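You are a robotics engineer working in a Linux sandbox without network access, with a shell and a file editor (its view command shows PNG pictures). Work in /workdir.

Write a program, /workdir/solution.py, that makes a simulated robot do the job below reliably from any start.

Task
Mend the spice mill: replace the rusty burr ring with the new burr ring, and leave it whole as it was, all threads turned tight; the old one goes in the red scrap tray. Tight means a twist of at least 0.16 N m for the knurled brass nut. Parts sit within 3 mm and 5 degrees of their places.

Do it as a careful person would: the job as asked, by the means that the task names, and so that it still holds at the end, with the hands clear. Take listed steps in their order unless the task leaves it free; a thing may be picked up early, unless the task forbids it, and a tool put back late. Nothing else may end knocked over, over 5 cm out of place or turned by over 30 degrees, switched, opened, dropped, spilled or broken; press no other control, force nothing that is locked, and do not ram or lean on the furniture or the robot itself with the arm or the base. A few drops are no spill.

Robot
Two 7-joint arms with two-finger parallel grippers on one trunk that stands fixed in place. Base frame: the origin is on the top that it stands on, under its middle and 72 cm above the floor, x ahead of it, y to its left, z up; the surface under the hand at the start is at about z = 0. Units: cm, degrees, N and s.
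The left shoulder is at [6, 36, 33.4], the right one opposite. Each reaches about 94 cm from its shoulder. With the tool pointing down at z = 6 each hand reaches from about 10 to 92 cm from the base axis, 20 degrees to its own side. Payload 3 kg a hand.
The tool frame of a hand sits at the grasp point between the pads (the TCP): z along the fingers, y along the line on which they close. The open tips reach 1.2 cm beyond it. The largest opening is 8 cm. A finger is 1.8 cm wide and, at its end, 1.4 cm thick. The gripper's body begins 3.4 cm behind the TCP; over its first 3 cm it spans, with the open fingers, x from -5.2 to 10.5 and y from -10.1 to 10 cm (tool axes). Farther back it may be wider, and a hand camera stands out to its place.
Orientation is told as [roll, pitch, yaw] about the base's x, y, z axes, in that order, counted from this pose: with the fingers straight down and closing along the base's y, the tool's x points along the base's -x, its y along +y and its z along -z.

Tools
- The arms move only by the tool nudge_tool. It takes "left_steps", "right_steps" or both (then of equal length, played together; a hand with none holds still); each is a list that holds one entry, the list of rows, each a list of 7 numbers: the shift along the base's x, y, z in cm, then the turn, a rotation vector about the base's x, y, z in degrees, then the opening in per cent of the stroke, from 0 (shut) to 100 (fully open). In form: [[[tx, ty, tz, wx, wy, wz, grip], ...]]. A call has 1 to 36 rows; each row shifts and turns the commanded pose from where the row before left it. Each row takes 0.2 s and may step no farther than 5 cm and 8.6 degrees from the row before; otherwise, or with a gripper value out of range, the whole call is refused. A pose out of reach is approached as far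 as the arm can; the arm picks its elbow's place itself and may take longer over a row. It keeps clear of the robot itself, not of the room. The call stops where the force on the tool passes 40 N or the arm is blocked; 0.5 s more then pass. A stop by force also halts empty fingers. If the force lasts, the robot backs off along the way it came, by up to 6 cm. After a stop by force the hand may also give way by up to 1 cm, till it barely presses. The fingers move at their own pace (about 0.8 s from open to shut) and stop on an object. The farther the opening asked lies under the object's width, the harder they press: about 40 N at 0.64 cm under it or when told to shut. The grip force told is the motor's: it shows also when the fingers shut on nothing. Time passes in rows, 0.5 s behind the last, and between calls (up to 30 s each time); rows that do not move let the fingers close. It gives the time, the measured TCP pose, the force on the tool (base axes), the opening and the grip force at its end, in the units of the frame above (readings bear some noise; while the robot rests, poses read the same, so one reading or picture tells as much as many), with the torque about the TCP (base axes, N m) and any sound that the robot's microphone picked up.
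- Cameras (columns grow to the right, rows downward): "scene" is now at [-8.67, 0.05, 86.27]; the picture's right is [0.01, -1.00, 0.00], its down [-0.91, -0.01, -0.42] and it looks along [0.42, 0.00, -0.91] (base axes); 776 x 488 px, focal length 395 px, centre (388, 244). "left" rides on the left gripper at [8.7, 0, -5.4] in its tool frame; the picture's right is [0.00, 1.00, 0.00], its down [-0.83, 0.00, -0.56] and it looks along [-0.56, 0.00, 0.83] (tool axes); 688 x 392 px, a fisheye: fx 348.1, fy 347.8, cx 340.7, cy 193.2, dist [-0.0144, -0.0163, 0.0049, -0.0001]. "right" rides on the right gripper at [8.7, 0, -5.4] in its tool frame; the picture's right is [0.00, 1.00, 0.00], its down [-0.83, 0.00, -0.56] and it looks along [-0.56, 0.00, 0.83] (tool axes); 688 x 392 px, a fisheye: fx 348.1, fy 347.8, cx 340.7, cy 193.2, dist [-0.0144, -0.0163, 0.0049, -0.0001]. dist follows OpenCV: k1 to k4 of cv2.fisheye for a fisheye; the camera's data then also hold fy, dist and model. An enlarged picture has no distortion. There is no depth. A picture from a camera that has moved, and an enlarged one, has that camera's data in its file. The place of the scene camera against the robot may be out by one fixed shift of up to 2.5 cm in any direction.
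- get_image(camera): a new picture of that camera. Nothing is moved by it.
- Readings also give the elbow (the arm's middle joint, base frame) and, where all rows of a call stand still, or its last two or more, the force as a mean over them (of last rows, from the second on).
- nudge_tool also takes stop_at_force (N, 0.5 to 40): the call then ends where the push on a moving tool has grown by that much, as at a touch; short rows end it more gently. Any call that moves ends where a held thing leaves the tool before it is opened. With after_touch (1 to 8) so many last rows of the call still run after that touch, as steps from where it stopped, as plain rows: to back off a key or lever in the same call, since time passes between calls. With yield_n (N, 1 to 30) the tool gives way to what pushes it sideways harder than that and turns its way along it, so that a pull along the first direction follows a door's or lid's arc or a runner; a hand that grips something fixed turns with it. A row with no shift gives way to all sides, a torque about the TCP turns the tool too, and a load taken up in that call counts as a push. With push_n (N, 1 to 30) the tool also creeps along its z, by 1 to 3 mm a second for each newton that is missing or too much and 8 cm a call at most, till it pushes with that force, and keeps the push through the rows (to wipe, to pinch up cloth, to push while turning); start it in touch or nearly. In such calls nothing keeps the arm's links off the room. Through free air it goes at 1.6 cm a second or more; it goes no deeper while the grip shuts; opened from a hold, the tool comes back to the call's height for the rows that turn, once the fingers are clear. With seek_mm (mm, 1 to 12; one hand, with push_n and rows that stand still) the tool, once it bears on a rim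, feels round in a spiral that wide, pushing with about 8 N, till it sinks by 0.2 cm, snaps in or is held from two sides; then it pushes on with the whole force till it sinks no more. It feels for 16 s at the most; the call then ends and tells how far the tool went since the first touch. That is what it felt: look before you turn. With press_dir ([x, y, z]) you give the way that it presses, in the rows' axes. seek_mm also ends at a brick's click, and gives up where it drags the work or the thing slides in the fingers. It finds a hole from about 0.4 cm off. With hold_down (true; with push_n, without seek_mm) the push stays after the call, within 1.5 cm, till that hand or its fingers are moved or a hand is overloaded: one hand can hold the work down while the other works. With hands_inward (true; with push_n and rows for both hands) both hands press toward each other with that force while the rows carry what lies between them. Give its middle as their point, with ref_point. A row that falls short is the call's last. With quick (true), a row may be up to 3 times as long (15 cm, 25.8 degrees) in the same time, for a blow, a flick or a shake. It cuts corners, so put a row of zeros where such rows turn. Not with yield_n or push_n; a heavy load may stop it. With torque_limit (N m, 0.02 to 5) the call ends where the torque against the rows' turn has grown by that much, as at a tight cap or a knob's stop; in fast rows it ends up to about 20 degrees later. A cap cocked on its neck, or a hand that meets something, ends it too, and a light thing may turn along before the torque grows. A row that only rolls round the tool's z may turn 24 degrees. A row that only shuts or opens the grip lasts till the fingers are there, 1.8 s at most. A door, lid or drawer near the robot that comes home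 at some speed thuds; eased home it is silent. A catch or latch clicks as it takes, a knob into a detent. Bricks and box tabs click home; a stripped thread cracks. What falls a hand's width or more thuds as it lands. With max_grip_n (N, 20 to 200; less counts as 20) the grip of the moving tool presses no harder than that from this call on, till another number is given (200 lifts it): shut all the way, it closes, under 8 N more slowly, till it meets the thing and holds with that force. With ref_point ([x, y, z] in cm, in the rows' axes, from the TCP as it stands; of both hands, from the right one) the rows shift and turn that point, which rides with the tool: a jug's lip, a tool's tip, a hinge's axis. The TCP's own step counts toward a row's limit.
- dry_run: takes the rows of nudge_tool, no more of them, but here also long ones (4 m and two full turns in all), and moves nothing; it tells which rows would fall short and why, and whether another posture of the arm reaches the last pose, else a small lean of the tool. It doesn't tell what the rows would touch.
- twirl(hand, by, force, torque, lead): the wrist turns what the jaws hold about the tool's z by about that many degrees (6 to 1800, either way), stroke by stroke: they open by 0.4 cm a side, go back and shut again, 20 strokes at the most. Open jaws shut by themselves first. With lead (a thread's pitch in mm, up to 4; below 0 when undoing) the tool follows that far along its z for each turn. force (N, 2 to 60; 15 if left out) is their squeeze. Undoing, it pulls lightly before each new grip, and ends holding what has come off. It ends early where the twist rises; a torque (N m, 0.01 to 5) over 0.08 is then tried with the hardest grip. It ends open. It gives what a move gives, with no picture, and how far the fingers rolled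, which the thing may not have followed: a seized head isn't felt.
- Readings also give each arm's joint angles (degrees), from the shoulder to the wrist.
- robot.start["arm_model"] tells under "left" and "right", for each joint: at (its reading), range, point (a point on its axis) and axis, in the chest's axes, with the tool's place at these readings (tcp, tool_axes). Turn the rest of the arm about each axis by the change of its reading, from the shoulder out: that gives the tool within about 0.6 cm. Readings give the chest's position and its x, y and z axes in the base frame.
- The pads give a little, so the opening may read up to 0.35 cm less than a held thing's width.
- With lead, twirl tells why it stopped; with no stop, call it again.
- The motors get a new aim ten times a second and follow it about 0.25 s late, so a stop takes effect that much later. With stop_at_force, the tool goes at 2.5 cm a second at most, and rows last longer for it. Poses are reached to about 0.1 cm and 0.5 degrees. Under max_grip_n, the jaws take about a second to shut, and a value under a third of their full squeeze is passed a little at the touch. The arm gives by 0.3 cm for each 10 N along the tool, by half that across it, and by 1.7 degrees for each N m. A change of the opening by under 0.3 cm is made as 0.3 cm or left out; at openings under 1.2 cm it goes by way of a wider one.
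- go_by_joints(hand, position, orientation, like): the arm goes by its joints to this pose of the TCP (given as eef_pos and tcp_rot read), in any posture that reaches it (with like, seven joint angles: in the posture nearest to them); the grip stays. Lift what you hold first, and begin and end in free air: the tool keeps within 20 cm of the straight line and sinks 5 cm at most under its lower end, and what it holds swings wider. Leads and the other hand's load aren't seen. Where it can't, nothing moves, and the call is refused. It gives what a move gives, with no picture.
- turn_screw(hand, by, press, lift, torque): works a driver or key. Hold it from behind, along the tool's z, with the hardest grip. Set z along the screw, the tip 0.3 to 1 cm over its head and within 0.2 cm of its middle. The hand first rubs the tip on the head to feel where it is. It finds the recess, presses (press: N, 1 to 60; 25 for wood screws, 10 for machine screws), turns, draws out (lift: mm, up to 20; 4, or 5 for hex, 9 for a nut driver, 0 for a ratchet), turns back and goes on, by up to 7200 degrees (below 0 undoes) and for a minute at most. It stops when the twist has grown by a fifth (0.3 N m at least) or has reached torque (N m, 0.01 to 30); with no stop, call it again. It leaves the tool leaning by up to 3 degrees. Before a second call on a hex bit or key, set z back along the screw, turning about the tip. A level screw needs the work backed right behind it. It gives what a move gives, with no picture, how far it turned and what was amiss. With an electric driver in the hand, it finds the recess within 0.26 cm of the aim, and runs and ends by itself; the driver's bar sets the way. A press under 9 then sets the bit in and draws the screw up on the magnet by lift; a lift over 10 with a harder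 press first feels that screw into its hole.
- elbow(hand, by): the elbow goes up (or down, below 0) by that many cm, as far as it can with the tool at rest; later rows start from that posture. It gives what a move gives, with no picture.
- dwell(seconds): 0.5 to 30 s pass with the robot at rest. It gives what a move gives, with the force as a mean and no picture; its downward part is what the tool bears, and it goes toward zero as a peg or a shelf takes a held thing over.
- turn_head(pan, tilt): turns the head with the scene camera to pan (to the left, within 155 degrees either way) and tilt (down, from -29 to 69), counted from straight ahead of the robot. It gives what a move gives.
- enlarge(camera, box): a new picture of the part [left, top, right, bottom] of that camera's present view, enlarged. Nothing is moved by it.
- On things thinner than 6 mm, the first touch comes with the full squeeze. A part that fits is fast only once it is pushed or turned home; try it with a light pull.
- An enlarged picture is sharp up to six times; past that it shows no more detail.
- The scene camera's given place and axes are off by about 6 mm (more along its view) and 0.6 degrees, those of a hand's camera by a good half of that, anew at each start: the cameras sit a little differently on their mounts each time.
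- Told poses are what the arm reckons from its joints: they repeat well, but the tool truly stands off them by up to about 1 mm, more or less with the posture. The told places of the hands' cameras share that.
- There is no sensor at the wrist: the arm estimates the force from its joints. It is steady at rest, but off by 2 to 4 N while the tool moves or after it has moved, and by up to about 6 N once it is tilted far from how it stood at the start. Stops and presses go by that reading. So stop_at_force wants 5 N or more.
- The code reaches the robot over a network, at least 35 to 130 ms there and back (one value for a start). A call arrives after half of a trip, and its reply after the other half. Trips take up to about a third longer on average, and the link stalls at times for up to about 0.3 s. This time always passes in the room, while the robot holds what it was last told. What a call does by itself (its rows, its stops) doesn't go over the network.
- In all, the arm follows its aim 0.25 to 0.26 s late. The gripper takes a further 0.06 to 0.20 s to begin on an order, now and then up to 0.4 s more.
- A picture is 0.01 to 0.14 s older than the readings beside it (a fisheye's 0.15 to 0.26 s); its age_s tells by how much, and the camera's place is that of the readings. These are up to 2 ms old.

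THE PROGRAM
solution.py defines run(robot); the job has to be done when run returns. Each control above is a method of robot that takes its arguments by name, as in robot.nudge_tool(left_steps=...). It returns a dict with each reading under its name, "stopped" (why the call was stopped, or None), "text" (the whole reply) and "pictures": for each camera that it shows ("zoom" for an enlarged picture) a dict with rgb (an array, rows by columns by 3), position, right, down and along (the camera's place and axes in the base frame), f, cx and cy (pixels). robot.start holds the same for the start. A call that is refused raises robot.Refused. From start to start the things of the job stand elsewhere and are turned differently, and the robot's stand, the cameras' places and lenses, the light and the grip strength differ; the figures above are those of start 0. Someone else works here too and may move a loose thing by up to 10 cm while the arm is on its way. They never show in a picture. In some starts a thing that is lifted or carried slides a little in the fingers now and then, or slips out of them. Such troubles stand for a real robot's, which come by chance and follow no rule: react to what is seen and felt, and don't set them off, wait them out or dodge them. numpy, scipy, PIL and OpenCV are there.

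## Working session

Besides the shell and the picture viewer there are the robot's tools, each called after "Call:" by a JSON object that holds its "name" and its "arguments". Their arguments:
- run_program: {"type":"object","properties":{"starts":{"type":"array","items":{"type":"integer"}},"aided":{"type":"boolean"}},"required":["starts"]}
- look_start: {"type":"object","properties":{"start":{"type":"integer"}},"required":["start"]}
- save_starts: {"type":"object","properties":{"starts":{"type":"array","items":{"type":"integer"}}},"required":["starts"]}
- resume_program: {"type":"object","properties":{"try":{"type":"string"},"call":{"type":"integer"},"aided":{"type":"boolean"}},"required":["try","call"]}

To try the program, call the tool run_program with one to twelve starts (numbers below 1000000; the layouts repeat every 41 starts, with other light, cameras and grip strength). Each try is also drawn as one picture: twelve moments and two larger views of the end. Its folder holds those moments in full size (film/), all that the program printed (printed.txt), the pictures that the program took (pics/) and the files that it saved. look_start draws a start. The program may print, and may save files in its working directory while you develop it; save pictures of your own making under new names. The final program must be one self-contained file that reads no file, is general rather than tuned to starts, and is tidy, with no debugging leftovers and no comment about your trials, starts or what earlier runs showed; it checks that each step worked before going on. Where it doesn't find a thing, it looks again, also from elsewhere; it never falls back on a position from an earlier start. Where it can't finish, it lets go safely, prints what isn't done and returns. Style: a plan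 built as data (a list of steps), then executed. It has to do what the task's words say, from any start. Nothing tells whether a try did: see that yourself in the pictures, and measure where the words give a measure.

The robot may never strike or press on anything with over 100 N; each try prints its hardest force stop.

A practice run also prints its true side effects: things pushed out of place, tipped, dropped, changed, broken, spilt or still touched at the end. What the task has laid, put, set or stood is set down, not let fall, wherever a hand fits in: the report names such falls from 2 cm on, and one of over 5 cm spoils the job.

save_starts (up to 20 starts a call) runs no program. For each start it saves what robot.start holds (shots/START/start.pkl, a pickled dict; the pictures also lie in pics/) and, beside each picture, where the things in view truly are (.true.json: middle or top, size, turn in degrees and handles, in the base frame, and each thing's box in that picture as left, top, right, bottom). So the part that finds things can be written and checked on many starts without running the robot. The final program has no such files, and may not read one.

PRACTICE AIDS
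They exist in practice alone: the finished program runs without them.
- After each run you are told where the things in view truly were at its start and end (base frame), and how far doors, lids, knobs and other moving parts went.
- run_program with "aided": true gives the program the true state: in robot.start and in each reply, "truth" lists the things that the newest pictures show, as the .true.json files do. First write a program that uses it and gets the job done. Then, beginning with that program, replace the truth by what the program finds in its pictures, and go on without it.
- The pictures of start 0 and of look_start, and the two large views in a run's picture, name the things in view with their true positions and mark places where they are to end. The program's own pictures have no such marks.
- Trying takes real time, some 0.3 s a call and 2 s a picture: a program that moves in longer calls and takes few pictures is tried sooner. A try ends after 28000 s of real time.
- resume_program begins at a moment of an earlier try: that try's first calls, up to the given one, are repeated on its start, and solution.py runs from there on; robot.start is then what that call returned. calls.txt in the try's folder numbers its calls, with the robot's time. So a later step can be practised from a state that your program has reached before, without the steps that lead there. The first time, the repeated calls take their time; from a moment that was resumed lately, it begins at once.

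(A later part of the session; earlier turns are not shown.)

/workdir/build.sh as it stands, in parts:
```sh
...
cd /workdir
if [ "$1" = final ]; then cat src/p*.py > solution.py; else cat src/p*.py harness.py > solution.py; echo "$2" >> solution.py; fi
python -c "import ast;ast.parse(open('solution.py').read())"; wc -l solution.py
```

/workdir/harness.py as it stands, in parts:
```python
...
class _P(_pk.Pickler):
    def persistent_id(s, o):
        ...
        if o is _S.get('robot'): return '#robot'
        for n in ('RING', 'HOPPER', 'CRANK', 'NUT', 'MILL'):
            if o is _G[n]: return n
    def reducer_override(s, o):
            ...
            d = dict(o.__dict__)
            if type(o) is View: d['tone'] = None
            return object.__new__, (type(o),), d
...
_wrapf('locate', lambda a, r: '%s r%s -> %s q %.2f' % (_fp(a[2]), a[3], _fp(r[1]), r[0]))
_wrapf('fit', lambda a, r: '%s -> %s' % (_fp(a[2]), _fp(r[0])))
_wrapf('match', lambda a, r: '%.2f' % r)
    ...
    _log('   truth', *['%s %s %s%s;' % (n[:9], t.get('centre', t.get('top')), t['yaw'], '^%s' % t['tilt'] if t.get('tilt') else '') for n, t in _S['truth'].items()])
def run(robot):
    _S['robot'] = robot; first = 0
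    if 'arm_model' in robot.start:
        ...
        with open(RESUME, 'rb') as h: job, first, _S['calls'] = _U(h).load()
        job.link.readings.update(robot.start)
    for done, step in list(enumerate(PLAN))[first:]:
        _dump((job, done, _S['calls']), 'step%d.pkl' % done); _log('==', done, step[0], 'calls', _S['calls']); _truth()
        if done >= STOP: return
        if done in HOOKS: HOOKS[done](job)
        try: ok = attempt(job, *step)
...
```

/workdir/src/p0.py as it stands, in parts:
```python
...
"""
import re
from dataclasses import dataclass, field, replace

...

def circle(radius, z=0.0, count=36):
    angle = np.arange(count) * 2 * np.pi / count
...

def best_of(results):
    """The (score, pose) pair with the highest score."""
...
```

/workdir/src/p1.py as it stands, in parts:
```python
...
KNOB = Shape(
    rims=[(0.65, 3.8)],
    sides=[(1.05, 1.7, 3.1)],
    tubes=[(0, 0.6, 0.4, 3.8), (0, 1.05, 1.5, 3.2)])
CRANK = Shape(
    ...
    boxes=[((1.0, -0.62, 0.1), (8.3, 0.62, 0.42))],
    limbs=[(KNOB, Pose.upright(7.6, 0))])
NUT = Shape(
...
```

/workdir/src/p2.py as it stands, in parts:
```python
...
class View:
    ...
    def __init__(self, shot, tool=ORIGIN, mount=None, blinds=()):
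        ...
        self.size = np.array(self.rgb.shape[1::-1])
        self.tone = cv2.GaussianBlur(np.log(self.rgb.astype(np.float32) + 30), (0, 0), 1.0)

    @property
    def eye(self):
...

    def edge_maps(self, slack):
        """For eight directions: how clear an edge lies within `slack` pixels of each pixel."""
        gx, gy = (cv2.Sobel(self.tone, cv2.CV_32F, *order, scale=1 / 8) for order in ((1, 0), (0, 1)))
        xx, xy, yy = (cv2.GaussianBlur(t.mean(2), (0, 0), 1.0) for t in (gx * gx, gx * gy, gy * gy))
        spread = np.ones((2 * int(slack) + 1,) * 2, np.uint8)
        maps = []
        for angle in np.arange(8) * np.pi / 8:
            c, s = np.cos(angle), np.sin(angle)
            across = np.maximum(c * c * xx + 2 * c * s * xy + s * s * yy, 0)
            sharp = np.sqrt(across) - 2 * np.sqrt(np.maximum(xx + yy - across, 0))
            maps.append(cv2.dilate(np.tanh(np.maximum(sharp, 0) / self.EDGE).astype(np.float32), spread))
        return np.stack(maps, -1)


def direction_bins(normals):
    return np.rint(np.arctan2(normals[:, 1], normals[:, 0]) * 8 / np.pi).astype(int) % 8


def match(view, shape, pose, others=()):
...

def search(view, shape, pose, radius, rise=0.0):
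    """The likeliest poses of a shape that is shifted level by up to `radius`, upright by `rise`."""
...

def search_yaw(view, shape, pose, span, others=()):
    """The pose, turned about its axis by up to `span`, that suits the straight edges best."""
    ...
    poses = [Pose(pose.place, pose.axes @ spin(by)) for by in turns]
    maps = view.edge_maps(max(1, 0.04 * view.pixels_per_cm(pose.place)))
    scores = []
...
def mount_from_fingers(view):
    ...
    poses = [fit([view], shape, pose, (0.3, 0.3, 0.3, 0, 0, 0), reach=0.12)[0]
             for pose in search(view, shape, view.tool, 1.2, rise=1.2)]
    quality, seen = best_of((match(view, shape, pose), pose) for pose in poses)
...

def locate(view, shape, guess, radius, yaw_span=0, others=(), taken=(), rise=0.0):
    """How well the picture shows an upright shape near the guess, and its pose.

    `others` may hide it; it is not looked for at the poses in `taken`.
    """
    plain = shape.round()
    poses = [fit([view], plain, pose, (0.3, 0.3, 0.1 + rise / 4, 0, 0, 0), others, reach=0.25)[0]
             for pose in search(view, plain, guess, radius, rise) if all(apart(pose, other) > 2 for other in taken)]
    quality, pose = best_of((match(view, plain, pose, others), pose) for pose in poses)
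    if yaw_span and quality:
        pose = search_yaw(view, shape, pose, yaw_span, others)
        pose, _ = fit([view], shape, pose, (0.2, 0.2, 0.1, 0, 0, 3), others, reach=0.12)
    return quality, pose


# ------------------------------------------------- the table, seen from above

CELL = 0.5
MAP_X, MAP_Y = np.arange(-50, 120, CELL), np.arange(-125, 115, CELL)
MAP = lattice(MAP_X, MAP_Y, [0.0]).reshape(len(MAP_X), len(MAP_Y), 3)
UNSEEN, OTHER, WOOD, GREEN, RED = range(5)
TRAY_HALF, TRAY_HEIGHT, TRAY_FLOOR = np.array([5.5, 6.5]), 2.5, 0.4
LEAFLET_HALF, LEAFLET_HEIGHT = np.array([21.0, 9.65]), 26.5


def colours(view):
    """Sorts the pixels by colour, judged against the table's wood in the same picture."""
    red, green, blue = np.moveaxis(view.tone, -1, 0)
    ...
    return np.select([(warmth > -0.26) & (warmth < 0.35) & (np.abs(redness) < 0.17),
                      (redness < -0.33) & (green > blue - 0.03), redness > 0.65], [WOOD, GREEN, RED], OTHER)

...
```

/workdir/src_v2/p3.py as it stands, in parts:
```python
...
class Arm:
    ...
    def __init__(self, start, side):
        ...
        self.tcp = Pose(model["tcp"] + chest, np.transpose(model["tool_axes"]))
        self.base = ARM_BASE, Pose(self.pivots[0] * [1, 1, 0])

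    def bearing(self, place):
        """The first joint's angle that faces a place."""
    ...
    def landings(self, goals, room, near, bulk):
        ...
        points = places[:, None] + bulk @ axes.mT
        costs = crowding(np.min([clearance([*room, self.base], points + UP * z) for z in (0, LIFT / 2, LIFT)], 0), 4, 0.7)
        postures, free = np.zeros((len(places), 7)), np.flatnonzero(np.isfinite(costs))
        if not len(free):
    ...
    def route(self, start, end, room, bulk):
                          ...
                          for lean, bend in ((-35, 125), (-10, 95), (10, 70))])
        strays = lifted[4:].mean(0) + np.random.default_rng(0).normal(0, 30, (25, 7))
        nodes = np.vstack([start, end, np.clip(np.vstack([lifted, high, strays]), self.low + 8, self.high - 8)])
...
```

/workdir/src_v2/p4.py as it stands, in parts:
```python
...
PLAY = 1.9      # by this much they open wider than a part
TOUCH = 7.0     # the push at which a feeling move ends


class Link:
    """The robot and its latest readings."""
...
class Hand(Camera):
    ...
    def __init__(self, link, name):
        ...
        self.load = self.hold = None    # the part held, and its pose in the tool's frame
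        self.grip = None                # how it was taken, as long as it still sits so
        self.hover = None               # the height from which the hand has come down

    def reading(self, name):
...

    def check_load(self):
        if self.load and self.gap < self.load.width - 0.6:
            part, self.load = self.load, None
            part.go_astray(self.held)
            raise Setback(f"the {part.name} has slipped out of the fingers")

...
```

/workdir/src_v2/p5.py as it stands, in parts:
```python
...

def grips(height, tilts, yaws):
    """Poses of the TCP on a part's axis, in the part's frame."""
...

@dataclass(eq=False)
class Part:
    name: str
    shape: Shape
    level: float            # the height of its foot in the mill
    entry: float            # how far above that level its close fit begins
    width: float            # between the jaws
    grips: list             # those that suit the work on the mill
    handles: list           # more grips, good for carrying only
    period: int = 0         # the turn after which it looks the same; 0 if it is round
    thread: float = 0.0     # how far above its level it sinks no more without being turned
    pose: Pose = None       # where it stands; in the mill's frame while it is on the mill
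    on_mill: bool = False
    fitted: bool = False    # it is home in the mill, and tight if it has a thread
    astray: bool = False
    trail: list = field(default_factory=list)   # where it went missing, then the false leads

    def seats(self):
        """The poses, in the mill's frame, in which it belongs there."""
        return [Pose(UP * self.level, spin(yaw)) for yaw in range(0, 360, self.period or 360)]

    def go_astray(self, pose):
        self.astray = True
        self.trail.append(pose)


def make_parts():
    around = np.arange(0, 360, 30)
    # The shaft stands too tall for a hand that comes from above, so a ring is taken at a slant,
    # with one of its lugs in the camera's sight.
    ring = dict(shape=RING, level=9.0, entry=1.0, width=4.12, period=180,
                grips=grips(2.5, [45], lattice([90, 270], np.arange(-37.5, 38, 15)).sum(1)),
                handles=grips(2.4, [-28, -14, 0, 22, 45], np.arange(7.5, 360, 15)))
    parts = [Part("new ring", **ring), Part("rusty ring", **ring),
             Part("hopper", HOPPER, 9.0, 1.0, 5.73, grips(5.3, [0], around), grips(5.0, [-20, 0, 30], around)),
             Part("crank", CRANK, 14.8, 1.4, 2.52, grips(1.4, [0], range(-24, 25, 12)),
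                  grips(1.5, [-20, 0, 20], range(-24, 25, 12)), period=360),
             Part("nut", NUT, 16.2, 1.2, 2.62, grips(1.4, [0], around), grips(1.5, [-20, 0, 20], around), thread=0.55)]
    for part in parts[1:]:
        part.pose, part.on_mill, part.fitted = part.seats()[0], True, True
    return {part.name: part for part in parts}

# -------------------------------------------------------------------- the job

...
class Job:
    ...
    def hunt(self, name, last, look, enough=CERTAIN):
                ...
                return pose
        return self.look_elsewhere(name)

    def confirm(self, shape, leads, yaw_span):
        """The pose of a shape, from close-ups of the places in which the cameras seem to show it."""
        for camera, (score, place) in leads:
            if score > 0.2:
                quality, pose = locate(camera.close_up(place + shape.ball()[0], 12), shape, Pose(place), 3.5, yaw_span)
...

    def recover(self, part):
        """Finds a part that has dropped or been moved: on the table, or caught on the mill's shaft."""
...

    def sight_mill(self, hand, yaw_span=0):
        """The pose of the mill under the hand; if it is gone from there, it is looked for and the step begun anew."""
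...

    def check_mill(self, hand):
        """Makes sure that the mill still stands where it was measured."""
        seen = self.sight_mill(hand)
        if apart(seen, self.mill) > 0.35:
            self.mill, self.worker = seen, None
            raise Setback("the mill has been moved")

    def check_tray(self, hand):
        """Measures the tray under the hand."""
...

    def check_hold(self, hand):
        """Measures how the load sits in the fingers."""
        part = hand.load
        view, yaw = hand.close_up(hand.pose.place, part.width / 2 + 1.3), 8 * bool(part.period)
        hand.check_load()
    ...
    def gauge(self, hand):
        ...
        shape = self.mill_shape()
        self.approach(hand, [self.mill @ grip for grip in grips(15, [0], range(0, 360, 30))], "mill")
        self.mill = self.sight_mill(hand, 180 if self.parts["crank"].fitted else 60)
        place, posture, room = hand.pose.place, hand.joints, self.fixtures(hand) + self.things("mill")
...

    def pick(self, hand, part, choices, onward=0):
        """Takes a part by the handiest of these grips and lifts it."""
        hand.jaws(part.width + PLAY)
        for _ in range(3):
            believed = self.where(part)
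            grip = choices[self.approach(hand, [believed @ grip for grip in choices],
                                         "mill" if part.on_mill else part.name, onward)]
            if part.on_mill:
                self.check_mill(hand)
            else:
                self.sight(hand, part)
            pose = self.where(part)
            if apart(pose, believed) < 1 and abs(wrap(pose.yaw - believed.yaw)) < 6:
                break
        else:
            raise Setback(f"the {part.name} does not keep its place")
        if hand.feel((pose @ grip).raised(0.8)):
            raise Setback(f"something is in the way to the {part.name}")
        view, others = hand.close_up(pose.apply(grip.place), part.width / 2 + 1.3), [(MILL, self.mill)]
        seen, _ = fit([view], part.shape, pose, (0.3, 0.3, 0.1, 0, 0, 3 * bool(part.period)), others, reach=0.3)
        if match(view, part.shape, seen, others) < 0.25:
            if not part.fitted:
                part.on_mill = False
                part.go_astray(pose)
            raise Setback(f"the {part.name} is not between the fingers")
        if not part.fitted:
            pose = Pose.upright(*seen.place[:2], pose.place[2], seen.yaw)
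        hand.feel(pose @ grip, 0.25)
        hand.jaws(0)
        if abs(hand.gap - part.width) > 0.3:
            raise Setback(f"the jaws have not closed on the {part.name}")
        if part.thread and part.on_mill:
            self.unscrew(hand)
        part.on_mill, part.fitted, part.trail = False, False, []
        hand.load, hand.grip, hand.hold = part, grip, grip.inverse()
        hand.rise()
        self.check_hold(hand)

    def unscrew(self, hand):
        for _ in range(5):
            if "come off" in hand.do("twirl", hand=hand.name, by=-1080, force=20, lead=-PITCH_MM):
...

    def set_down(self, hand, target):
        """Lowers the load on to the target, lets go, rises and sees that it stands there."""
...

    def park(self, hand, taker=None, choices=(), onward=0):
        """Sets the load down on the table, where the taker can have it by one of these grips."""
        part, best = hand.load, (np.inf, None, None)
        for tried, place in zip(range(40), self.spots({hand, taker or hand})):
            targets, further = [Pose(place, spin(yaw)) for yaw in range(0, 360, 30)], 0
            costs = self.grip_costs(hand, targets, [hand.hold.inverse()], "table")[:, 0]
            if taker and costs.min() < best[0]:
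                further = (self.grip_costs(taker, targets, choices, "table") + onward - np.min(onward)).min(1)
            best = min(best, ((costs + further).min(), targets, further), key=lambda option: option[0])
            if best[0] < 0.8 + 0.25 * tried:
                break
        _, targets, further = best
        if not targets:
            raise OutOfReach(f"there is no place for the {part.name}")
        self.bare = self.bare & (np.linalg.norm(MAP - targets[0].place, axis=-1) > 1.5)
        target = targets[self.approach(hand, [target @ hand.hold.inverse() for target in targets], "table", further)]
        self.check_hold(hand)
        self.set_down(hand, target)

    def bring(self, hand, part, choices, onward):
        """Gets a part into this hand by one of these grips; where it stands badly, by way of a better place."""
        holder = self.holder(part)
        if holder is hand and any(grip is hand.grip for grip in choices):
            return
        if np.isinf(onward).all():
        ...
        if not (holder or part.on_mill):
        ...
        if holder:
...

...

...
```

```bash
cd /workdir; python - <<'E'
def sub(f,pairs):
    s=open(f).read()
    for a,b in pairs:
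        assert s.count(a)==1,(f,s.count(a),a)
        s=s.replace(a,b)
    open(f,'w').write(s)
def between(f,a,b,new):
    s=open(f).read(); i=s.index(a); j=s.index(b,i); open(f,'w').write(s[:i]+new+s[j:])
sub('src/p0.py',[('import re\n',''),
('''def circle(''','''def heading(way):
    return np.degrees(np.arctan2(way[1], way[0]))


def circle('''),
('''def best_of(''','''def twist(a, b):
    """The angle by which one pose is turned against the other."""
    return np.degrees(Rotation.from_matrix(a.axes @ b.axes.T).magnitude())


def best_of(''')])
sub('src/p1.py',[('''    rims=[(0.65, 3.8)],
    sides=[(1.05, 1.7, 3.1)],
    tubes=[(0, 0.6, 0.4, 3.8), (0, 1.05, 1.5, 3.2)])''','''    rims=[(0.7, 3.83)],
    sides=[(1.12, 1.5, 3.2)],
    tubes=[(0, 0.7, 0.4, 3.83), (0, 1.12, 1.5, 3.2)])'''),('Pose.upright(7.6, 0)','Pose.upright(7.55, 0)')])
sub('src/p2.py',[
('''        self.tone = cv2.GaussianBlur(np.log(self.rgb.astype(np.float32) + 30), (0, 0), 1.0)
''','''        self.tone = cv2.GaussianBlur(np.log(self.rgb.astype(np.float32) + 30), (0, 0), 1.0)
        self.maps = {}
'''),
('''(redness < -0.33) & (green > blue - 0.03), redness > 0.65], [WOOD, GREEN, RED], OTHER)''',
 '''(redness < -0.33) & (green > blue - 0.03), (redness > 0.35) & (redness > warmth)],
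                     [WOOD, GREEN, RED], OTHER)'''),
('''             for pose in search(view, shape, view.tool, 1.2, rise=1.2)]''','''             for _, pose in search(view, shape, view.tool, 1.2, rise=1.2)]''')])
between('src/p2.py','    def edge_maps(','def direction_bins','''    def edge_maps(self, slack):
        """For eight directions: how clear an edge lies within `slack` pixels of each pixel."""
        size = 2 * max(1, int(slack)) + 1
        if size not in self.maps:
            gx, gy = (cv2.Sobel(self.tone, cv2.CV_32F, *order, scale=1 / 8) for order in ((1, 0), (0, 1)))
            xx, xy, yy = (cv2.GaussianBlur(t.mean(2), (0, 0), 1.0) for t in (gx * gx, gx * gy, gy * gy))
            maps = []
            for angle in np.arange(8) * np.pi / 8:
                c, s = np.cos(angle), np.sin(angle)
                across = np.maximum(c * c * xx + 2 * c * s * xy + s * s * yy, 0)
                sharp = np.sqrt(across) - 2 * np.sqrt(np.maximum(xx + yy - across, 0))
                clear = np.tanh(np.maximum(sharp, 0) / self.EDGE).astype(np.float32)
                maps.append(cv2.dilate(clear, np.ones((size, size), np.uint8)))
            self.maps[size] = np.stack(maps, -1)
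        return self.maps[size]


''')
between('src/p2.py','def search(','def search_yaw','''def search(view, shape, pose, radius, rise=0.0, taken=()):
    """The likeliest (score, pose) pairs of a shape that is shifted level by up to `radius`, upright by `rise`.

    It is not looked for in or behind the (shape, pose) pairs in `taken`.
    """
    step = max(0.08, radius / 60)
    maps = view.edge_maps(0.6 * step * view.pixels_per_cm(pose.place))
    points, _, normals = view.outline(shape, pose)
    if len(points) < 20:
        return []
    keep = np.linspace(0, len(points) - 1, min(len(points), 120)).astype(int)
    span = np.arange(-radius, radius + step / 2, step)
    shifts = lattice(span, span, np.arange(-rise, rise + step / 2, step))
    score = np.zeros(len(shifts))
    for point, direction in zip(pose.apply(points[keep]), direction_bins(normals[keep])):
        pixels = view.project(point + shifts)
        score += view.pick(maps[..., direction], pixels) * view.shows(pixels) / len(keep)
    score = gaussian_filter(score.reshape(len(span), len(span), -1), 0.7).ravel()
    score[view.hidden(pose.apply(shape.ball()[0]) + shifts, taken)] = 0
    found = []
    for _ in range(3 + int(radius / 3)):
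        shift = shifts[np.argmax(score)]
        found.append((score.max(), pose.shifted(shift)))
        score[np.linalg.norm(shifts - shift, axis=1) < 4 * step] = 0
    return [lead for lead in found if lead[0] > 0]


''')
sub('src/p2.py',[('view.edge_maps(max(1, 0.04 * view.pixels_per_cm(pose.place)))','view.edge_maps(0.04 * view.pixels_per_cm(pose.place))')])
between('src/p2.py','def locate(','# ------------------------------------------------- the table','''def locate(view, shape, guess, radius, yaw_span=0, others=(), taken=(), rise=0.0):
    """How well the picture shows an upright shape near the guess, and its pose; `others` may hide it."""
    def turned(pose):
        pose = search_yaw(view, shape, pose, yaw_span, others)
        return fit([view], shape, pose, (0.2, 0.2, 0.1, 0, 0, 3), others, reach=0.12)[0]

    plain = shape.round()
    poses = [fit([view], plain, pose, (0.3, 0.3, 0.1 + rise / 4, 0, 0, 0), others, reach=0.25)[0]
             for _, pose in search(view, plain, guess, radius, rise, taken)]
    results = [(match(view, plain, pose, others), pose) for pose in poses]
    if yaw_span:
        poses = [turned(pose) for quality, pose in results if quality > 0.6 * best_of(results)[0]]
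        results = [(match(view, shape, pose, others), pose) for pose in poses]
    return best_of(results)


def locate_tipped(view, shape, rest, place, radius, others=(), taken=()):
    """The same for a shape that rests otherwise than upright, turned any way."""
    yaws = range(0, 360, 10) if shape.lines or rest.lean < 179 else [0]
    leads = [lead for yaw in yaws for lead in search(view, shape, Pose(place, spin(yaw)) @ rest, radius, 0, taken)]
    doubt = (0.3, 0.3, 0.1, 3, 3, 6) if shape.lines else (0.3, 0.3, 0.1, 0, 0, 6 * (len(yaws) > 1))
    poses = [fit([view], shape, pose, doubt, others, reach=0.3)[0]
             for _, pose in sorted(leads, key=lambda lead: -lead[0])[:6]]
    return best_of((match(view, shape, pose, others), pose) for pose in poses)


''')
sub('src/p3.py',[('''for z in (0, LIFT / 2, LIFT)], 0), 4, 0.7)
''','''for z in (0, LIFT / 2, LIFT)], 0), 4, 0.3)
        costs[(places[:, None] + HAND.cloud() @ axes.mT)[..., 2].min(1) < 0] = np.inf
'''),
('np.random.default_rng(0).normal(0, 30, (25, 7))','self.chance.normal(0, 30, (40, 7))'),
('''        self.base = ARM_BASE, Pose(self.pivots[0] * [1, 1, 0])
''','''        self.base = ARM_BASE, Pose(self.pivots[0] * [1, 1, 0])
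        self.chance = np.random.default_rng(0)
''')])
sub('src/p4.py',[
('''TOUCH = 7.0     # the push at which a feeling move ends
''','''TOUCH = 7.0     # the push at which a feeling move ends
TILTS = -28, 45     # so far a hand may lean either way with its fingers down on the table
'''),
('''        self.grip = None                # how it was taken, as long as it still sits so
''','''        self.grip = None                # how it was taken, as long as it still sits so
        self.width = 0.0                # of the load between the jaws
'''),
('self.gap < self.load.width - 0.6','self.gap < self.width - 0.6'),
('''        part, self.load = self.load, None
        self.jaws(part.width + PLAY)
''','''        self.load = None
        self.jaws(self.width + PLAY)
'''),
('''    def check_load(self):''','''    def stance(self):
        """The pose in which the load can be set down at the origin: upright, or as nearly so as the hand may lean."""
        tilt = righting_tilt(self.hold)
        if TILTS[0] - 5 < tilt < TILTS[1] + 13:
            return ORIGIN
        tool = Pose(np.zeros(3), tool_axes(0, np.clip(tilt, *TILTS)))
        return tool.raised(0.05 - tool.apply(self.bulk())[:, 2].min()) @ self.hold

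    def check_load(self):'''),
('''class Link:''','''def righting_tilt(hold):
    """The hand's tilt at which a part that it holds so is upright."""
    return np.degrees(np.arctan2(hold.axes[0, 2], -hold.axes[2, 2]))


class Link:''')])

between('src/p5.py','def grips(','# -------------------------------------------------------------------- the job','''@dataclass(eq=False)
class Grip(Pose):
    """A pose of the TCP in a part's frame, and the part's width between the jaws."""
    width: float = 0.0


def grips(width, height, tilts, yaws, aside=0.0):
    return [Grip(np.array([aside, 0, height], float), tool_axes(yaw, tilt), width) for tilt in tilts for yaw in yaws]


def rest(shape, tipped_by):
    """The pose of a shape that is tipped by this rotation vector and lies on the table, over the origin."""
    axes = turn(tipped_by)
    return Pose(np.r_[-(axes @ shape.ball()[0])[:2], -(shape.cloud() @ axes[2]).min()], axes)


@dataclass(eq=False)
class Part:
    name: str
    shape: Shape
    level: float            # the height of its foot in the mill
    entry: float            # how far above that level its close fit begins
    grips: list             # those that suit the work on the mill
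    handles: list           # more grips, good for carrying only
    waist: Grip             # where it is taken when it has tipped over
    tips: tuple = ([0, 90, 0], [0, 180, 0])     # the ways in which it may tip over
    period: int = 0         # the turn after which it looks the same; 0 if it is round
    thread: float = 0.0     # how far above its level it sinks no more without being turned
    pose: Pose = None       # where it stands; in the mill's frame while it is on the mill
    on_mill: bool = False
    fitted: bool = False    # it is home in the mill, and tight if it has a thread
    astray: bool = False
    trail: list = field(default_factory=list)   # where it went missing, then the false leads

    @property
    def tipped(self):
        return self.pose.lean > 25

    def seats(self):
        """The poses, in the mill's frame, in which it belongs there."""
        return [Pose(UP * self.level, spin(yaw)) for yaw in range(0, 360, self.period or 360)]

    def go_astray(self, pose):
        self.astray = True
        self.trail.append(pose)

    def righting_grips(self):
        """Grips on the tipped part, and for each the degrees by which the wrist cannot set it upright."""
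        axis, waist, choices = self.pose.axes[:, 2], self.pose.apply(self.waist.place), []
        for yaw in heading(axis) + np.arange(0, 360, 30 if axis[2] < -0.95 else 180):
            for tilt in np.linspace(*TILTS, 5):
                axes = tool_axes(yaw, tilt)
                place = waist - axes[:, 2] * max(0.4, 0.7 * self.waist.width - 3)
                tool = self.pose.inverse() @ Pose(np.maximum(place, [-np.inf, -np.inf, 1.45]), axes)
                choices.append(Grip(tool.place, tool.axes, self.waist.width))
        tilts = np.array([righting_tilt(grip.inverse()) for grip in choices])
        return choices, np.abs(tilts - np.clip(tilts, *TILTS))


def make_parts():
    around, fine, slants = np.arange(0, 360, 30), np.arange(7.5, 360, 15), [-28, -14, 0, 22, 45]
    across = np.arange(-24, 25, 12)
    # The shaft stands too tall for a hand that comes from above, so a ring is taken at a slant,
    # with one of its lugs in the camera's sight.
    ring = dict(shape=RING, level=9.0, entry=1.0, period=180,
                grips=grips(4.12, 2.5, [45], lattice([90, 270], np.arange(-37.5, 38, 15)).sum(1)),
                handles=grips(4.12, 2.4, [*slants, 55], fine), waist=Grip(UP * 1.2, width=4.12))
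    parts = [Part("new ring", **ring), Part("rusty ring", **ring),
             Part("hopper", HOPPER, 9.0, 1.0, grips(5.73, 5.3, [0], around),
                  grips(5.73, 5.0, [-30, 0, 30, 55], around), Grip(UP * 2.65, width=5.73)),
             Part("crank", CRANK, 14.8, 1.4, grips(2.52, 1.4, [0], across),
                  grips(2.52, 1.5, slants, [*across, *across + 180]) + grips(2.2, 2.9, slants, around, 7.55),
                  Grip(np.array([7.55, 0, 2.5]), width=2.2), tips=([82, 0, 0], [-82, 0, 0]), period=360),
             Part("nut", NUT, 16.2, 1.2, grips(2.62, 1.4, [0], around),
                  grips(2.62, 1.5, slants, fine) + grips(2.62, 2.0, [55], fine), Grip(UP * 0.95, width=2.62), thread=0.55)]
    for part in parts[1:]:
        part.pose, part.on_mill, part.fitted = part.seats()[0], True, True
    return {part.name: part for part in parts}


''')
between('src/p5.py','    def recover(','    def sight_mill','''    def identify(self, view, part, place, radius, taken=()):
        """How well the picture shows a part near a place, upright or tipped over, and its pose."""
        others = [*self.things(part.name, "tray"), *MAST, *(hand.arm.base for hand in self.hands)]
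        floor, taken = self.standing(Pose(place)).place, [*others, *taken]
        shape = part.shape if part.shape.limbs else part.shape.round()
        return best_of([locate(view, part.shape, Pose(floor), radius, part.period / 2, others, taken),
                        *(locate_tipped(view, shape, rest(shape, tip), floor, radius, others, taken) for tip in part.tips)])

    def resting(self, part, seen):
        """The pose of a part that was seen so, brought down on the table or the tray."""
        if seen.lean < 25:
            return self.standing(seen)
        return seen.raised(self.standing(seen).place[2] - seen.apply(part.shape.cloud())[:, 2].min())

    def recover(self, part):
        """Finds a part that has dropped or been moved: on the table, or caught on the mill's shaft."""
        last, false_leads = part.trail[0], [(part.shape, pose) for pose in part.trail[1:]]
        perch = Pose.upright(*self.mill.place[:2], part.level + part.entry / 2, last.yaw)

        def look(view, aim):
            found = [self.identify(view, part, aim, 15, false_leads)]
            if apart(last, self.mill) < 4 and last.place[2] > part.level - 1:
                found.append(locate(view, part.shape, perch, 0.8, part.period / 2, [(MILL, self.mill)], rise=1.0))
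            return best_of(found)

        pose = self.hunt(part.name, last, look)
        part.astray, part.on_mill = False, pose.place[2] > part.level - 1
        part.pose = self.mill.inverse() @ pose if part.on_mill else self.resting(part, pose)

    def sight(self, hand, part):
        """Measures a part that rests under the hand, off the mill."""
        believed, (middle, radius) = part.pose, part.shape.ball()
        view = hand.close_up(believed.apply(middle), radius + 2.5)
        if part.trail or believed.lean > 1:
            quality, seen = self.identify(view, part, believed.apply(middle), 2 + radius)
        else:
            quality, seen = locate(view, part.shape, believed, 3, part.period / 2, self.things(part.name, "tray"))
        if quality < SURE:
            part.go_astray(believed)
            raise Setback(f"the {part.name} is not where it was")
        part.pose, part.trail = self.resting(part, seen), []
        if not part.tipped:
            part.pose.axes = spin(believed.yaw + (wrap(seen.yaw - believed.yaw, part.period) if part.period else 0))

''')
between('src/p5.py','    def check_mill(','    def check_hold','''    def check_mill(self, hand):
        """Makes sure that the mill still stands as it was measured; its crank tells best how it is turned."""
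        seen = self.sight_mill(hand, 180 * self.parts["crank"].fitted * (not hand.load))
        if apart(seen, self.mill) > 0.35 or twist(seen, self.mill) > 2.5:
            self.mill, self.worker = seen, None
            raise Setback("the mill has been moved")

''')
sub('src/p5.py',[
('hand.close_up(hand.pose.place, part.width / 2 + 1.3), 8 * bool(part.period)','hand.close_up(hand.pose.place, hand.width / 2 + 1.3), 8 * bool(part.period)'),
('''        self.approach(hand, [self.mill @ grip for grip in grips(15, [0], range(0, 360, 30))], "mill")
''','''        self.approach(hand, [self.mill @ Pose(UP * 15, tool_axes(yaw)) for yaw in range(0, 360, 15)], "mill")
''')])
between('src/p5.py','    def pick(self, hand','    def set_down','''    def pick(self, hand, part, choices, onward=0):
        """Takes a part by the handiest of these grips and lifts it."""
        hand.jaws(choices[0].width + PLAY)
        for _ in range(3):
            believed = self.where(part)
            grip = choices[self.approach(hand, [believed @ grip for grip in choices],
                                         "mill" if part.on_mill else part.name, onward)]
            if part.on_mill:
                self.check_mill(hand)
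            else:
                self.sight(hand, part)
            pose = self.where(part)
            if abs(pose.lean - believed.lean) > 25:
                raise Setback(f"the {part.name} lies otherwise than it seemed")
            if apart(pose @ grip, believed @ grip) < 1 and twist(pose, believed) < 6:
                break
        else:
            raise Setback(f"the {part.name} does not keep its place")
        try:
            self.close_on(hand, part, grip)
        except Setback:
            self.barred.append((hand, hand.joints))
            raise
        if part.thread and part.on_mill:
            self.unscrew(hand)
        part.on_mill, part.fitted, part.trail = False, False, []
        hand.load, hand.grip, hand.hold, hand.width = part, grip, grip.inverse(), grip.width
        hand.rise()
        self.check_hold(hand)

    def close_on(self, hand, part, grip):
        """Comes down on a part, has a last look at it and shuts the jaws."""
        pose, others = self.where(part), [(MILL, self.mill)]
        if hand.feel((pose @ grip).raised(0.8)):
            raise Setback(f"something is in the way to the {part.name}")
        view = hand.close_up(pose.apply(grip.place), grip.width / 2 + 1.3)
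        seen, _ = fit([view], part.shape, pose, (0.3, 0.3, 0.1, 0, 0, 3 * bool(part.period)), others, reach=0.3)
        if match(view, part.shape, seen, others) < 0.25:
            self.doubt(part)
            raise Setback(f"the {part.name} is not between the fingers")
        if not part.fitted:
            pose = seen.raised(pose.place[2] - seen.place[2])
        elif part.shape is RING:
            # The ring's lugs lie in the slots that the next ring has to find.
            self.mill = Pose(self.mill.place, spin(self.mill.yaw + seen.yaw - pose.yaw))
        hand.feel(pose @ grip, 0.25)
        hand.jaws(0)
        if not -0.3 < hand.gap - grip.width < 0.9:
            self.doubt(part)
            raise Setback(f"the jaws have not closed on the {part.name}")

    def doubt(self, part):
        """Has a part looked for, or the mill measured, anew."""
        if part.fitted:
            self.worker = None
        else:
            part.go_astray(self.where(part))
            part.on_mill = False

    def unscrew(self, hand):
        for _ in range(10):
            if "come off" in hand.do("twirl", hand=hand.name, by=-1080, force=20, lead=-PITCH_MM):
                return hand.jaws(0)
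        raise Setback("the nut does not come off")

''')
between('src/p5.py','    def park(self','    def insert(','''    def park(self, hand, taker=None, choices=(), onward=0):
        """Sets the load down on the table, where the taker can have it by one of these grips."""
        part, best = hand.load, (np.inf, None, None)
        for tried, place in zip(range(40), self.spots({hand, taker or hand})):
            spots, further = [Pose(place, spin(yaw)) for yaw in range(0, 360, 30)], 0
            costs = self.grip_costs(hand, spots, [hand.stance() @ hand.hold.inverse()], "table")[:, 0]
            if taker and costs.min() < best[0]:
                further = (self.grip_costs(taker, spots, choices, "table") + onward - np.min(onward)).min(1)
            best = min(best, ((costs + further).min(), spots, further), key=lambda option: option[0])
            if best[0] < 0.8 + 0.25 * tried:
                break
        _, spots, further = best
        if not spots:
            raise OutOfReach(f"there is no place for the {part.name}")
        self.bare = self.bare & (np.linalg.norm(MAP - spots[0].place, axis=-1) > 1.5)
        spot = spots[self.approach(hand, [spot @ hand.stance() @ hand.hold.inverse() for spot in spots], "table", further)]
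        self.check_hold(hand)
        self.set_down(hand, spot @ hand.stance())

    def handiest(self, part, choices, onward=0):
        """The least cost of taking a part by one of these grips, and the hand that has it."""
        return min((((self.pick_costs(hand, part, choices) + onward).min(), hand) for hand in self.hands),
                   key=lambda option: option[0])

    def bring(self, hand, part, choices, onward):
        """Gets a part into this hand by one of these grips; if it has tipped or stands badly, by way of the table."""
        if np.isinf(onward).all():
            raise OutOfReach(f"the {hand.name} hand cannot take the {part.name} where it belongs")
        well_placed = part.on_mill
        for _ in range(8):
            holder = self.holder(part)
            if holder is hand and any(grip is hand.grip for grip in choices):
                return
            if holder:
                self.park(holder, hand, choices, onward)
                well_placed = True
            elif part.tipped:
                righting, shortfall = part.righting_grips()
                self.pick(self.handiest(part, righting, shortfall / 5)[1], part, righting, shortfall / 5)
            else:
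                direct = 0 if well_placed else (self.pick_costs(hand, part, choices) + onward - onward.min()).min()
                cost, helper = self.handiest(part, part.handles) if direct > AWKWARD else (direct, hand)
                if direct > cost + AWKWARD / 2:
                    self.pick(helper, part, part.handles)
                else:
                    self.pick(hand, part, choices, onward)
        raise Setback(f"the {part.name} will not stand upright")

''')
sub('src/p5.py',[
('''        for twist in (0, 2.5, -2.5, 5, -5) if part.period else (0, 0):
            goal = seat @ Pose(np.zeros(3), spin(twist)) @ hand.hold.inverse()''','''        for yaw in (0, 2.5, -2.5, 5, -5) if part.period else (0, 0):
            goal = seat @ Pose.upright(0, 0, 0, yaw) @ hand.hold.inverse()'''),
('        rest = seat.place[2] + part.thread','        home = seat.place[2] + part.thread'),
('hand.held.place[2] - rest < 0.2','hand.held.place[2] - home < 0.2'),('hand.held.place[2] - rest < 0.35','hand.held.place[2] - home < 0.35'),
('''max(abs(float(re.search(r"rolled: (\\S+)", self.link.readings["text"])[1])) / 360, 0.3)''','''max(abs(self.link.readings["fingers rolled"]) / 360, 0.3)'''),
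('''                                  spin(np.degrees(np.arctan2(way[1], way[0]))))) for way, reach in sides[1:]]''','''                                  spin(heading(way)))) for way, reach in sides[1:]]'''),
('''                self.look_elsewhere(name)

    def mill_hand''','''                self.look_elsewhere(name)
        for hand in self.hands:
            # An idle arm that faces the mill leaves the most room round it.
            hand.home[0] = hand.arm.bearing(self.mill.place)

    def mill_hand'''),
('''        places = self.tray_places()
        place = places[self.approach(hand, [place @ hand.hold.inverse() for place in places], "tray")]
        self.check_hold(hand)
        self.check_tray(hand)
        self.set_down(hand, Pose(self.tray.place + UP * TRAY_FLOOR, place.axes))
''','''        self.over_tray(hand)
        self.tray = self.hunt("tray", self.tray, lambda view, _: spot_tray(Overhead(view)), 0.22)
        place = self.over_tray(hand)
        self.check_hold(hand)
        self.set_down(hand, place)
'''),
('''    def scrap(self, name):''','''    def over_tray(self, hand):
        """Takes the load above the tray and returns its place there."""
        places = self.tray_places()
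        return places[self.approach(hand, [place @ hand.hold.inverse() for place in places], "tray")]

    def scrap(self, name):'''),
('''                hand.jaws(part.width + PLAY)
            part.pose, part.fitted''','''                hand.jaws(hand.width + PLAY)
            part.pose, part.fitted''')])
sub('harness.py',[("for n in ('RING', 'HOPPER', 'CRANK', 'NUT', 'MILL'):","for n in ('RING', 'HOPPER', 'CRANK', 'NUT', 'MILL', 'KNOB'):"),
("d['tone'] = None","d['tone'] = None; d['maps'] = {}"),
("_wrapf('fit',","_wrapf('locate_tipped', lambda a, r: 'lean %.0f r%s -> %s q %.2f' % (a[2].lean, a[4], _fp(r[1]), r[0]))\n_wrapf('fit',")])
E
grep -n "part.width\|\.width" src/p5.py | head -30; cat mock2.sh; cat mock.py | head -80
```

```text
56:                place = waist - axes[:, 2] * max(0.4, 0.7 * self.waist.width - 3)
58:                choices.append(Grip(tool.place, tool.axes, self.waist.width))
307:        view, yaw = hand.close_up(hand.pose.place, hand.width / 2 + 1.3), 8 * bool(part.period)
355:        hand.jaws(choices[0].width + PLAY)
379:        hand.load, hand.grip, hand.hold, hand.width = part, grip, grip.inverse(), grip.width
388:        view = hand.close_up(pose.apply(grip.place), grip.width / 2 + 1.3)
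400:        if not -0.3 < hand.gap - grip.width < 0.9:
617:                hand.jaws(hand.width + PLAY)
#!/bin/bash
# mock2.sh layouts...
export OMP_NUM_THREADS=1; A=(); B=(); i=0
for s in "$@"; do if ((i++%2)); then B+=($s); else A+=($s); fi; done
python mock.py ${A[@]} > /tmp/mA.txt 2>&1 & python mock.py ${B[@]} > /tmp/mB.txt 2>&1; wait; cat /tmp/mA.txt /tmp/mB.txt | uniq -c | sed 's/^ *1 //'
exec(open('dev.py').read())
import traceback
class R:
    class Refused(Exception): pass
    def __init__(s,d):
        s.start=d; s.r={k:v for k,v in d.items()}; s.A={h:Arm(d,h) for h in('left','right')}; s.width=0; s.n=0; s.log=[]
    def put(s,h,q):
        T=s.A[h].tool(q); s.r[h+'_joint angles']=q; s.r[h+'_eef_pos']=T.place; s.r[h+'_tcp_rot']=Rotation.from_matrix(T.axes@TOOL_DOWN).as_euler('xyz',degrees=True); s.r['stopped']=None; return s.r
    def go_by_joints(s,hand,position,orientation,like):
        s.n+=1; q,e=s.A[hand].solve(np.array([position]),RPY(orientation)[None],np.array([like],float),10,0); return s.put(hand,q[0])
    def nudge_tool(s,left_steps=None,right_steps=None,**k):
        h='left' if left_steps else 'right'; rows=np.array((left_steps or right_steps)[0]); T=toolof(s.r,h)
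        assert np.linalg.norm(rows[0,:3])<5 and np.linalg.norm(rows[0,3:6])<8.6
        q,e=s.A[h].solve((T.place+rows[:,:3].sum(0))[None],(turn(rows[:,3:6].sum(0))@T.axes)[None],np.array([s.r[h+'_joint angles']],float),15,0)
        if not e[0]: s.log.append('SHORT')
        s.r[h+'_finger_gap']=max(rows[-1,6]*.08,s.width if rows[-1,6]==0 else 0); return s.put(h,q[0])
    def twirl(s,by,**k): return dict(s.r,stopped='come off torque asked for',text='rolled: 2200')
Camera.picture=lambda s:None; Camera.close_up=lambda s,*a:None
locate=lambda v,sh,p,*a,**k:(1.,p); fit=lambda v,sh,p,*a,**k:(p,NOM); match=lambda *a:1.
_pick=Job.pick
def pick(s,hand,part,choices,*a,**k):
    s.link.robot.width=part.width; _pick(s,hand,part,choices,*a,**k); g=hand.hold.inverse(); s.link.robot.log.append('%s:%s%s'%(hand.name[0],part.name[:3],('%d'%np.degrees(np.arcsin(g.axes[2,0]))) if 'ring' in part.name else ''))
Job.pick=pick; Job.check_tray=lambda *a:None
_sd=Job.set_down
def sd(s,hand,t): s.link.robot.log.append('(%d,%d)'%tuple(t.place[:2])); _sd(s,hand,t)
Job.set_down=sd
_ap=Job.approach
def ap(s,hand,goals,site,onward=0):
    b=_ap(s,hand,goals,site,onward); c=s.landings(hand,[goals[b]],site)[0][0]
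    if c>3: s.link.robot.log.append('[%s %.0f]'%(site[:4],c))
    return b
Job.approach=ap
def survey_of(L):
    for f in sorted(glob.glob('runs/0[2-9]*_start*/step1.pkl'),reverse=True):
        if int(f.split('start')[1].split('/')[0])%41==L:
            for g in (f,f.replace('step1','step2')):
                try: j=snap(g)[0]
                except Exception: continue
                if j.mill and j.tray: return j,views(f.split('/')[1])[-1]['truth']
def make(s):
    d=pickle.load(open(f'shots/{s}/start.pkl','rb')); j,T=survey_of(s); r=R(d); job=Job(r)
    job.walls=[(WALL,p) for _,p in j.walls]; job.bare=j.bare; job.leaflet=j.leaflet
    job.mill,job.tray=P(T['green spice mill']),P(T['scrap']); job.parts['new ring'].pose=P(T['new burr ring'])
    for h in job.hands: h.swing(h.home)
    return job,r
def trial(s,edit=None):
    t0=time.time(); job,r=make(s)
    if edit: edit(job)
    ok=all(attempt(job,*st) for st in PLAN[2:])
    print(s,'OK' if ok else 'FAIL',' '.join(r.log),'swings',r.n,'%.0fs'%(time.time()-t0),flush=True)
if __name__=='__main__':
    for s in map(int,sys.argv[1:]):
        try: trial(s)
        except Exception: print(s,traceback.format_exc()[-700:])
```

```bash
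cd /workdir; cat > ed.py <<'E'
def sub(f,pairs):
    s=open(f).read()
    for a,b in pairs:
        assert s.count(a)==1,(f,s.count(a),a)
        s=s.replace(a,b)
    open(f,'w').write(s)
def between(f,a,b,new):
    s=open(f).read(); i=s.index(a); j=s.index(b,i); open(f,'w').write(s[:i]+new+s[j:])
E
python - <<'E'
from ed import *
sub('src/p5.py',[('''        try:
            self.close_on(hand, part, grip)
        except Setback:
            self.barred.append((hand, hand.joints))
''','''        posture = hand.joints
        try:
            self.close_on(hand, part, grip)
        except Setback:
            self.barred.append((hand, posture))
'''),('twist(seen, self.mill) > 2.5','twist(seen, self.mill) > 6')])
sub('mock.py',[("text='rolled: 2200')","**{'fingers rolled':2200})"),("s.link.robot.width=part.width;","s.link.robot.width=choices[0].width;"),("Job.check_tray=lambda *a:None","Job.hunt=lambda s,n,last,*a:last"),
("    for h in job.hands: h.swing(h.home)\n","    for h in job.hands: h.swing(h.home); h.home[0]=h.arm.bearing(job.mill.place)\n")])
E
for f in runs/0{17,18,19,22}_*/log.txt; do grep -h -A14 '^== .*rusty\|^== .*scrap' $f | grep 'truth\|fit (.* 9.00|' | head -2 | cut -c1-100 | tr '\n' ' ' | sed -E 's/ +truth green spi \[[^]]*\]//; s/new burr.*fit/fit/'; echo $f; done; time ./mock2.sh 25 27 30 36 2 17
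```

```text
runs/017_*/log.txt
runs/018_*/log.txt
 -154.0; fit (24.07 16.00 9.02|-153.3^0.0) -> (24.01 16.04 9.00|-153.2^0.0) runs/019_start0/log.txt
 -62.0; new burr  [23.8, -40.1, 1.1] -178.0; brass hop [34.0, - runs/019_start19/log.txt
 -24.0; new burr  [50.1, -32.5, 1.1] -77.0; brass hop [39.9, -1 runs/019_start4/log.txt
 -120.0; new burr  [1.1, 9.4, 1.1] 26.0; brass hop [37.1, 22.0,  runs/019_start5/log.txt
 -42.0; fit (18.36 -14.64 9.00|-42.0^0.0) -> (18.33 -14.62 9.00|-41.8^0.0) runs/022_start125/log.txt
runs/022_start148/log.txt
 -132.0; fit (23.24 -21.87 9.00|-134.5^0.0) -> (23.26 -21.85 9.01|-132.4^0.0) runs/022_start150/log.txt
 2.0; fit (21.78 -23.80 9.00|1.1^0.0) -> (21.74 -23.79 8.94|1.4^0.0) runs/022_start153/log.txt
25 OK l:nut (13,-11) l:cra (43,-17) l:hop (25,-8) l:rus45 (57,-31) l:new44 l:hop l:cra l:nut swings 53 10s
      8 put the new ring in the mill: the left hand cannot get at the new ring
30 FAIL l:nut (28,-5) l:cra (40,-17) l:hop (22,1) l:rus45 (37,-8) r:rus0 (61,-42) swings 32 18s
      8 put the new ring in the mill: the left hand cannot get at the new ring
2 FAIL l:nut (37,-20) l:cra (25,-29) l:hop (31,-8) l:rus45 (42,-38) swings 26 12s
27 OK l:nut (22,-2) l:cra (34,7) l:hop (46,16) l:rus45 (28,-42) l:new0 (61,16) l:new45 l:hop l:cra l:nut swings 44 14s
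36 OK l:nut (10,-11) l:cra (25,-35) l:hop (52,19) l:rus44 (46,-32) r:rus22 (43,-48) l:new21 (34,-32) l:new45 l:hop l:cra l:nut swings 61 30s
17 OK l:nut (40,-20) l:cra (13,-14) l:hop (25,-26) l:rus45 (49,-17) r:rus-27 (56,-41) r:new-28 (13,7) l:new45 l:hop l:cra l:nut swings 58 25sgrep: runs/017_*/log.txt: No such file or directory
grep: runs/018_*/log.txt: No such file or directory

real	1m9.527s
user	1m48.356s
sys	0m0.399s
```

```bash
cd /workdir; sed -i "s/views(f.split('\/')\[1\])\[-1\]\['truth'\]/views(f.split('\/')[1])[5]['truth']/" mock.py; ./mock2.sh 30 2
cat > t31.py <<'E'
from dev import *
from t29 import over
job=snap('runs/022_start125/step5.pkl')[0]; job.parts=parts=make_parts()
old=snap('runs/022_start125/step5.pkl')[0].parts
for n,p in parts.items(): p.pose,p.on_mill,p.fitted=old[n].pose,old[n].on_mill,old[n].fitted
for h in job.hands: h.arm.base=(ARM_BASE,h.arm.base[1])
job.leaflet; ims=[]
run='022_start125'; V=views(run)
for k,r in ((20,15),(46,8),(47,8),(48,8)):
    w=toview(run,k,V); w.blinds=[(fingers(w.info['gap']),w.tool)]; t=time.time()
    q,p=job.identify(w,parts['crank'],np.array([19,1.,0]) if k==20 else np.array([14,1.,0]),r); print(k,q,p.place,p.yaw,p.lean,time.time()-t)
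    ims.append(over(w,[(CRANK,p)],p.apply(np.array([4,0,1])),7))
w=toview('022_start150',31); w.blinds=[(fingers(4.12),w.tool),(RING,Pose(*w.info['load'][1:]))]; print(spot_tray(Overhead(w)))
E
python t31.py
```

```text
30 OK l:nut (19,-5) l:cra (28,1) l:hop (37,-23) l:rus45 (16,4) r:rus44 (61,-42) [new  3] l:new44 l:hop l:cra l:nut swings 52 18s
2 OK l:nut (40,-17) l:cra (25,-35) l:hop (34,-11) l:rus45 (42,-38) l:new45 l:hop l:cra l:nut swings 47 13s
20 0.5451529927009502 [17.893  0.652 -0.379] 177.3273295037057 8.537736462515939e-07 13.454412460327148
46 0.73480018368103 [ 9.652  0.777 -0.101] 2.059764039337937 0.0 12.135300397872925
47 0.7601411373188278 [ 9.659  0.763 -0.059] 2.1166727558750362 0.0 11.916352033615112
48 0.7441422361318804 [ 9.666  0.751 -0.06 ] 2.14103235408007 0.0 11.472005605697632
(0.6049019694328308, Pose(place=array([ 29., -42.,   0.]), axes=array([[ 0.423,  0.906,  0.   ],
       [-0.906,  0.423,  0.   ],
       [ 0.   ,  0.   ,  1.   ]])))
```

```bash
cd /workdir; python - <<'E'
from ed import *
sub('harness.py',[('''        job.link.readings.update(robot.start)
''','''        job.link.readings.update(robot.start); _upgrade(job); _S['resumed'] = True
        for t in robot.start.get('truth') or []: _S['truth'][t['name']] = t
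'''),('if done in HOOKS: HOOKS[done](job)',"if done in HOOKS and (_S.get('resumed') or not RESUME) and HOOKS[done](job): return"),
('def run(robot):\n    _S','''def _upgrade(job):
    old, job.parts = job.parts, make_parts()
    for n, p in job.parts.items():
        for k in ('pose', 'on_mill', 'fitted', 'astray', 'trail'): setattr(p, k, getattr(old[n], k))
    for h in job.hands: h.arm = Arm(job.link.readings, h.name); h.width = getattr(h, 'width', 0)
    job.walls = [(WALL, p) for _, p in job.walls]
def run(robot):
    _S''')])
E
cat > hooks.py <<'E'
def _flip(job, name, choices, t1, result):
    part = job.parts[name]; _log('#### flip', name)
    hand = job.handiest(part, choices)[1]
    sight = job.sight
    if part.tipped: job.sight = lambda h, p: (h.close_up(p.pose.apply(p.shape.ball()[0]), p.shape.ball()[1] + 2.5), setattr(p, 'pose', locate_tipped(h.close_up(p.pose.apply(p.shape.ball()[0]), p.shape.ball()[1] + 2.5), p.shape.round(), rest(p.shape, p.tips[0]), p.pose.apply(p.shape.ball()[0]) * [1, 1, 0], 0.01)[1] and p.pose or p.pose))
    try: job.pick(hand, part, choices)
    except Setback as e:
        _log('setback', e)
        if not hand.load: raise
    def stance():
        tool = Pose(np.zeros(3), tool_axes(0, t1))
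        return tool.raised(0.05 - tool.apply(hand.bulk())[:, 2].min()) @ hand.hold
    hand.stance = stance
    job.sight = lambda h, p: (h.close_up(p.pose.apply(p.shape.ball()[0]), p.shape.ball()[1] + 2.5), h.picture())
    job.park(hand); del hand.stance; del job.sight
    _truth()
    return hand
def _tipall(job):
    for name in ('nut', 'new ring', 'hopper', 'crank'):
        part = job.parts[name]
        if name == 'crank': choices = grips(2.2, 2.7, [-28], [90, 270], 7.55)
        else: choices = grips(part.waist.width, {'nut': 1.45, 'new ring': 1.6, 'hopper': 3.9}[name], [-28], range(0, 360, 30) if name != 'new ring' else [80, 100, 260, 280])
        hand = _flip(job, name, choices, 45, 0)
        view = hand.close_up(part.pose.apply(part.shape.ball()[0]), part.shape.ball()[1] + 2.5)
        q, seen = job.identify(view, part, part.pose.apply(part.shape.ball()[0]), 2 + part.shape.ball()[1])
        if seen: part.pose = job.resting(part, seen)
    for cam in job.cameras_aloft():
        for part in job.parts.values(): cam.close_up(part.pose.place + UP * 4, 18)
    _truth(); _dump((job, 7, _S['calls']), 'tipped.pkl')
    return True
E
./build.sh dev "$(cat hooks.py)
RESUME='/workdir/runs/022_start153/step7.pkl'; HOOKS={7:_tipall}"
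nohup sh -c 'for i in $(seq 1 12); do sleep 240; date; top -bn1 | head -12 | tail -10; done' > /tmp/top.txt 2>&1 &
```

```text
1807 solution.py
```

Call:
{"name": "resume_program", "arguments": {"try": "022_start153", "call": 161, "aided": true}}

```text
start 153: the program crashed; ended at 466 s after 0 calls; force stops 0; side effects: none; picture: runs/023_start153/film.png
truly, at the start (base frame, cm): green spice mill middle [21.8, -23.8, 8.6], turned 2.0 degrees; new burr ring middle [40.8, -12.9, 1.1], turned 98.0 degrees; brass hopper middle [21.8, -23.8, 11.7], turned 2.0 degrees; steel crank middle [25.5, -23.7, 16.7], turned 2.0 degrees; knurled brass nut middle [21.8, -23.8, 17.1], turned 2.0 degrees; rusty burr ring middle [21.8, -23.8, 10.1], turned 2.0 degrees; scrap top [61.1, -42.7, 0.4], turned -78.0 degrees; leaflet middle [52.5, 4.6, 13.3], turned -52.0 degrees
truly, at the end (base frame, cm): green spice mill middle [21.8, -23.8, 8.6], turned 2.0 degrees; new burr ring middle [40.8, -12.9, 1.1], turned 98.0 degrees; brass hopper middle [37.1, -25.9, 2.7], turned -30.0 degrees; steel crank middle [34.2, -6.1, 1.9], turned 30.0 degrees; knurled brass nut middle [19.0, -4.8, 1.0], turned -128.0 degrees; rusty burr ring middle [61.5, -42.6, 1.5], turned -96.0 degrees; scrap top [61.2, -42.7, 0.4], turned -78.0 degrees; red scrap tray middle [61.2, -42.7, 1.3], turned -78.0 degrees
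Traceback (most recent call last):
  File "solution.py", line 1755, in run
    job = Job(robot)
  File "solution.py", line 1064, in __init__
    self.scene = Camera(self.link, "scene")
                 ~~~~~~^^^^^^^^^^^^^^^^^^^^
  File "solution.py", line 838, in __init__
    self.latest = View(link.readings["pictures"][name], self.pose)
                       ~~~~~~~~~~~~~~~~~~~~~~~~~^^^^^^
KeyError: 'scene'
```

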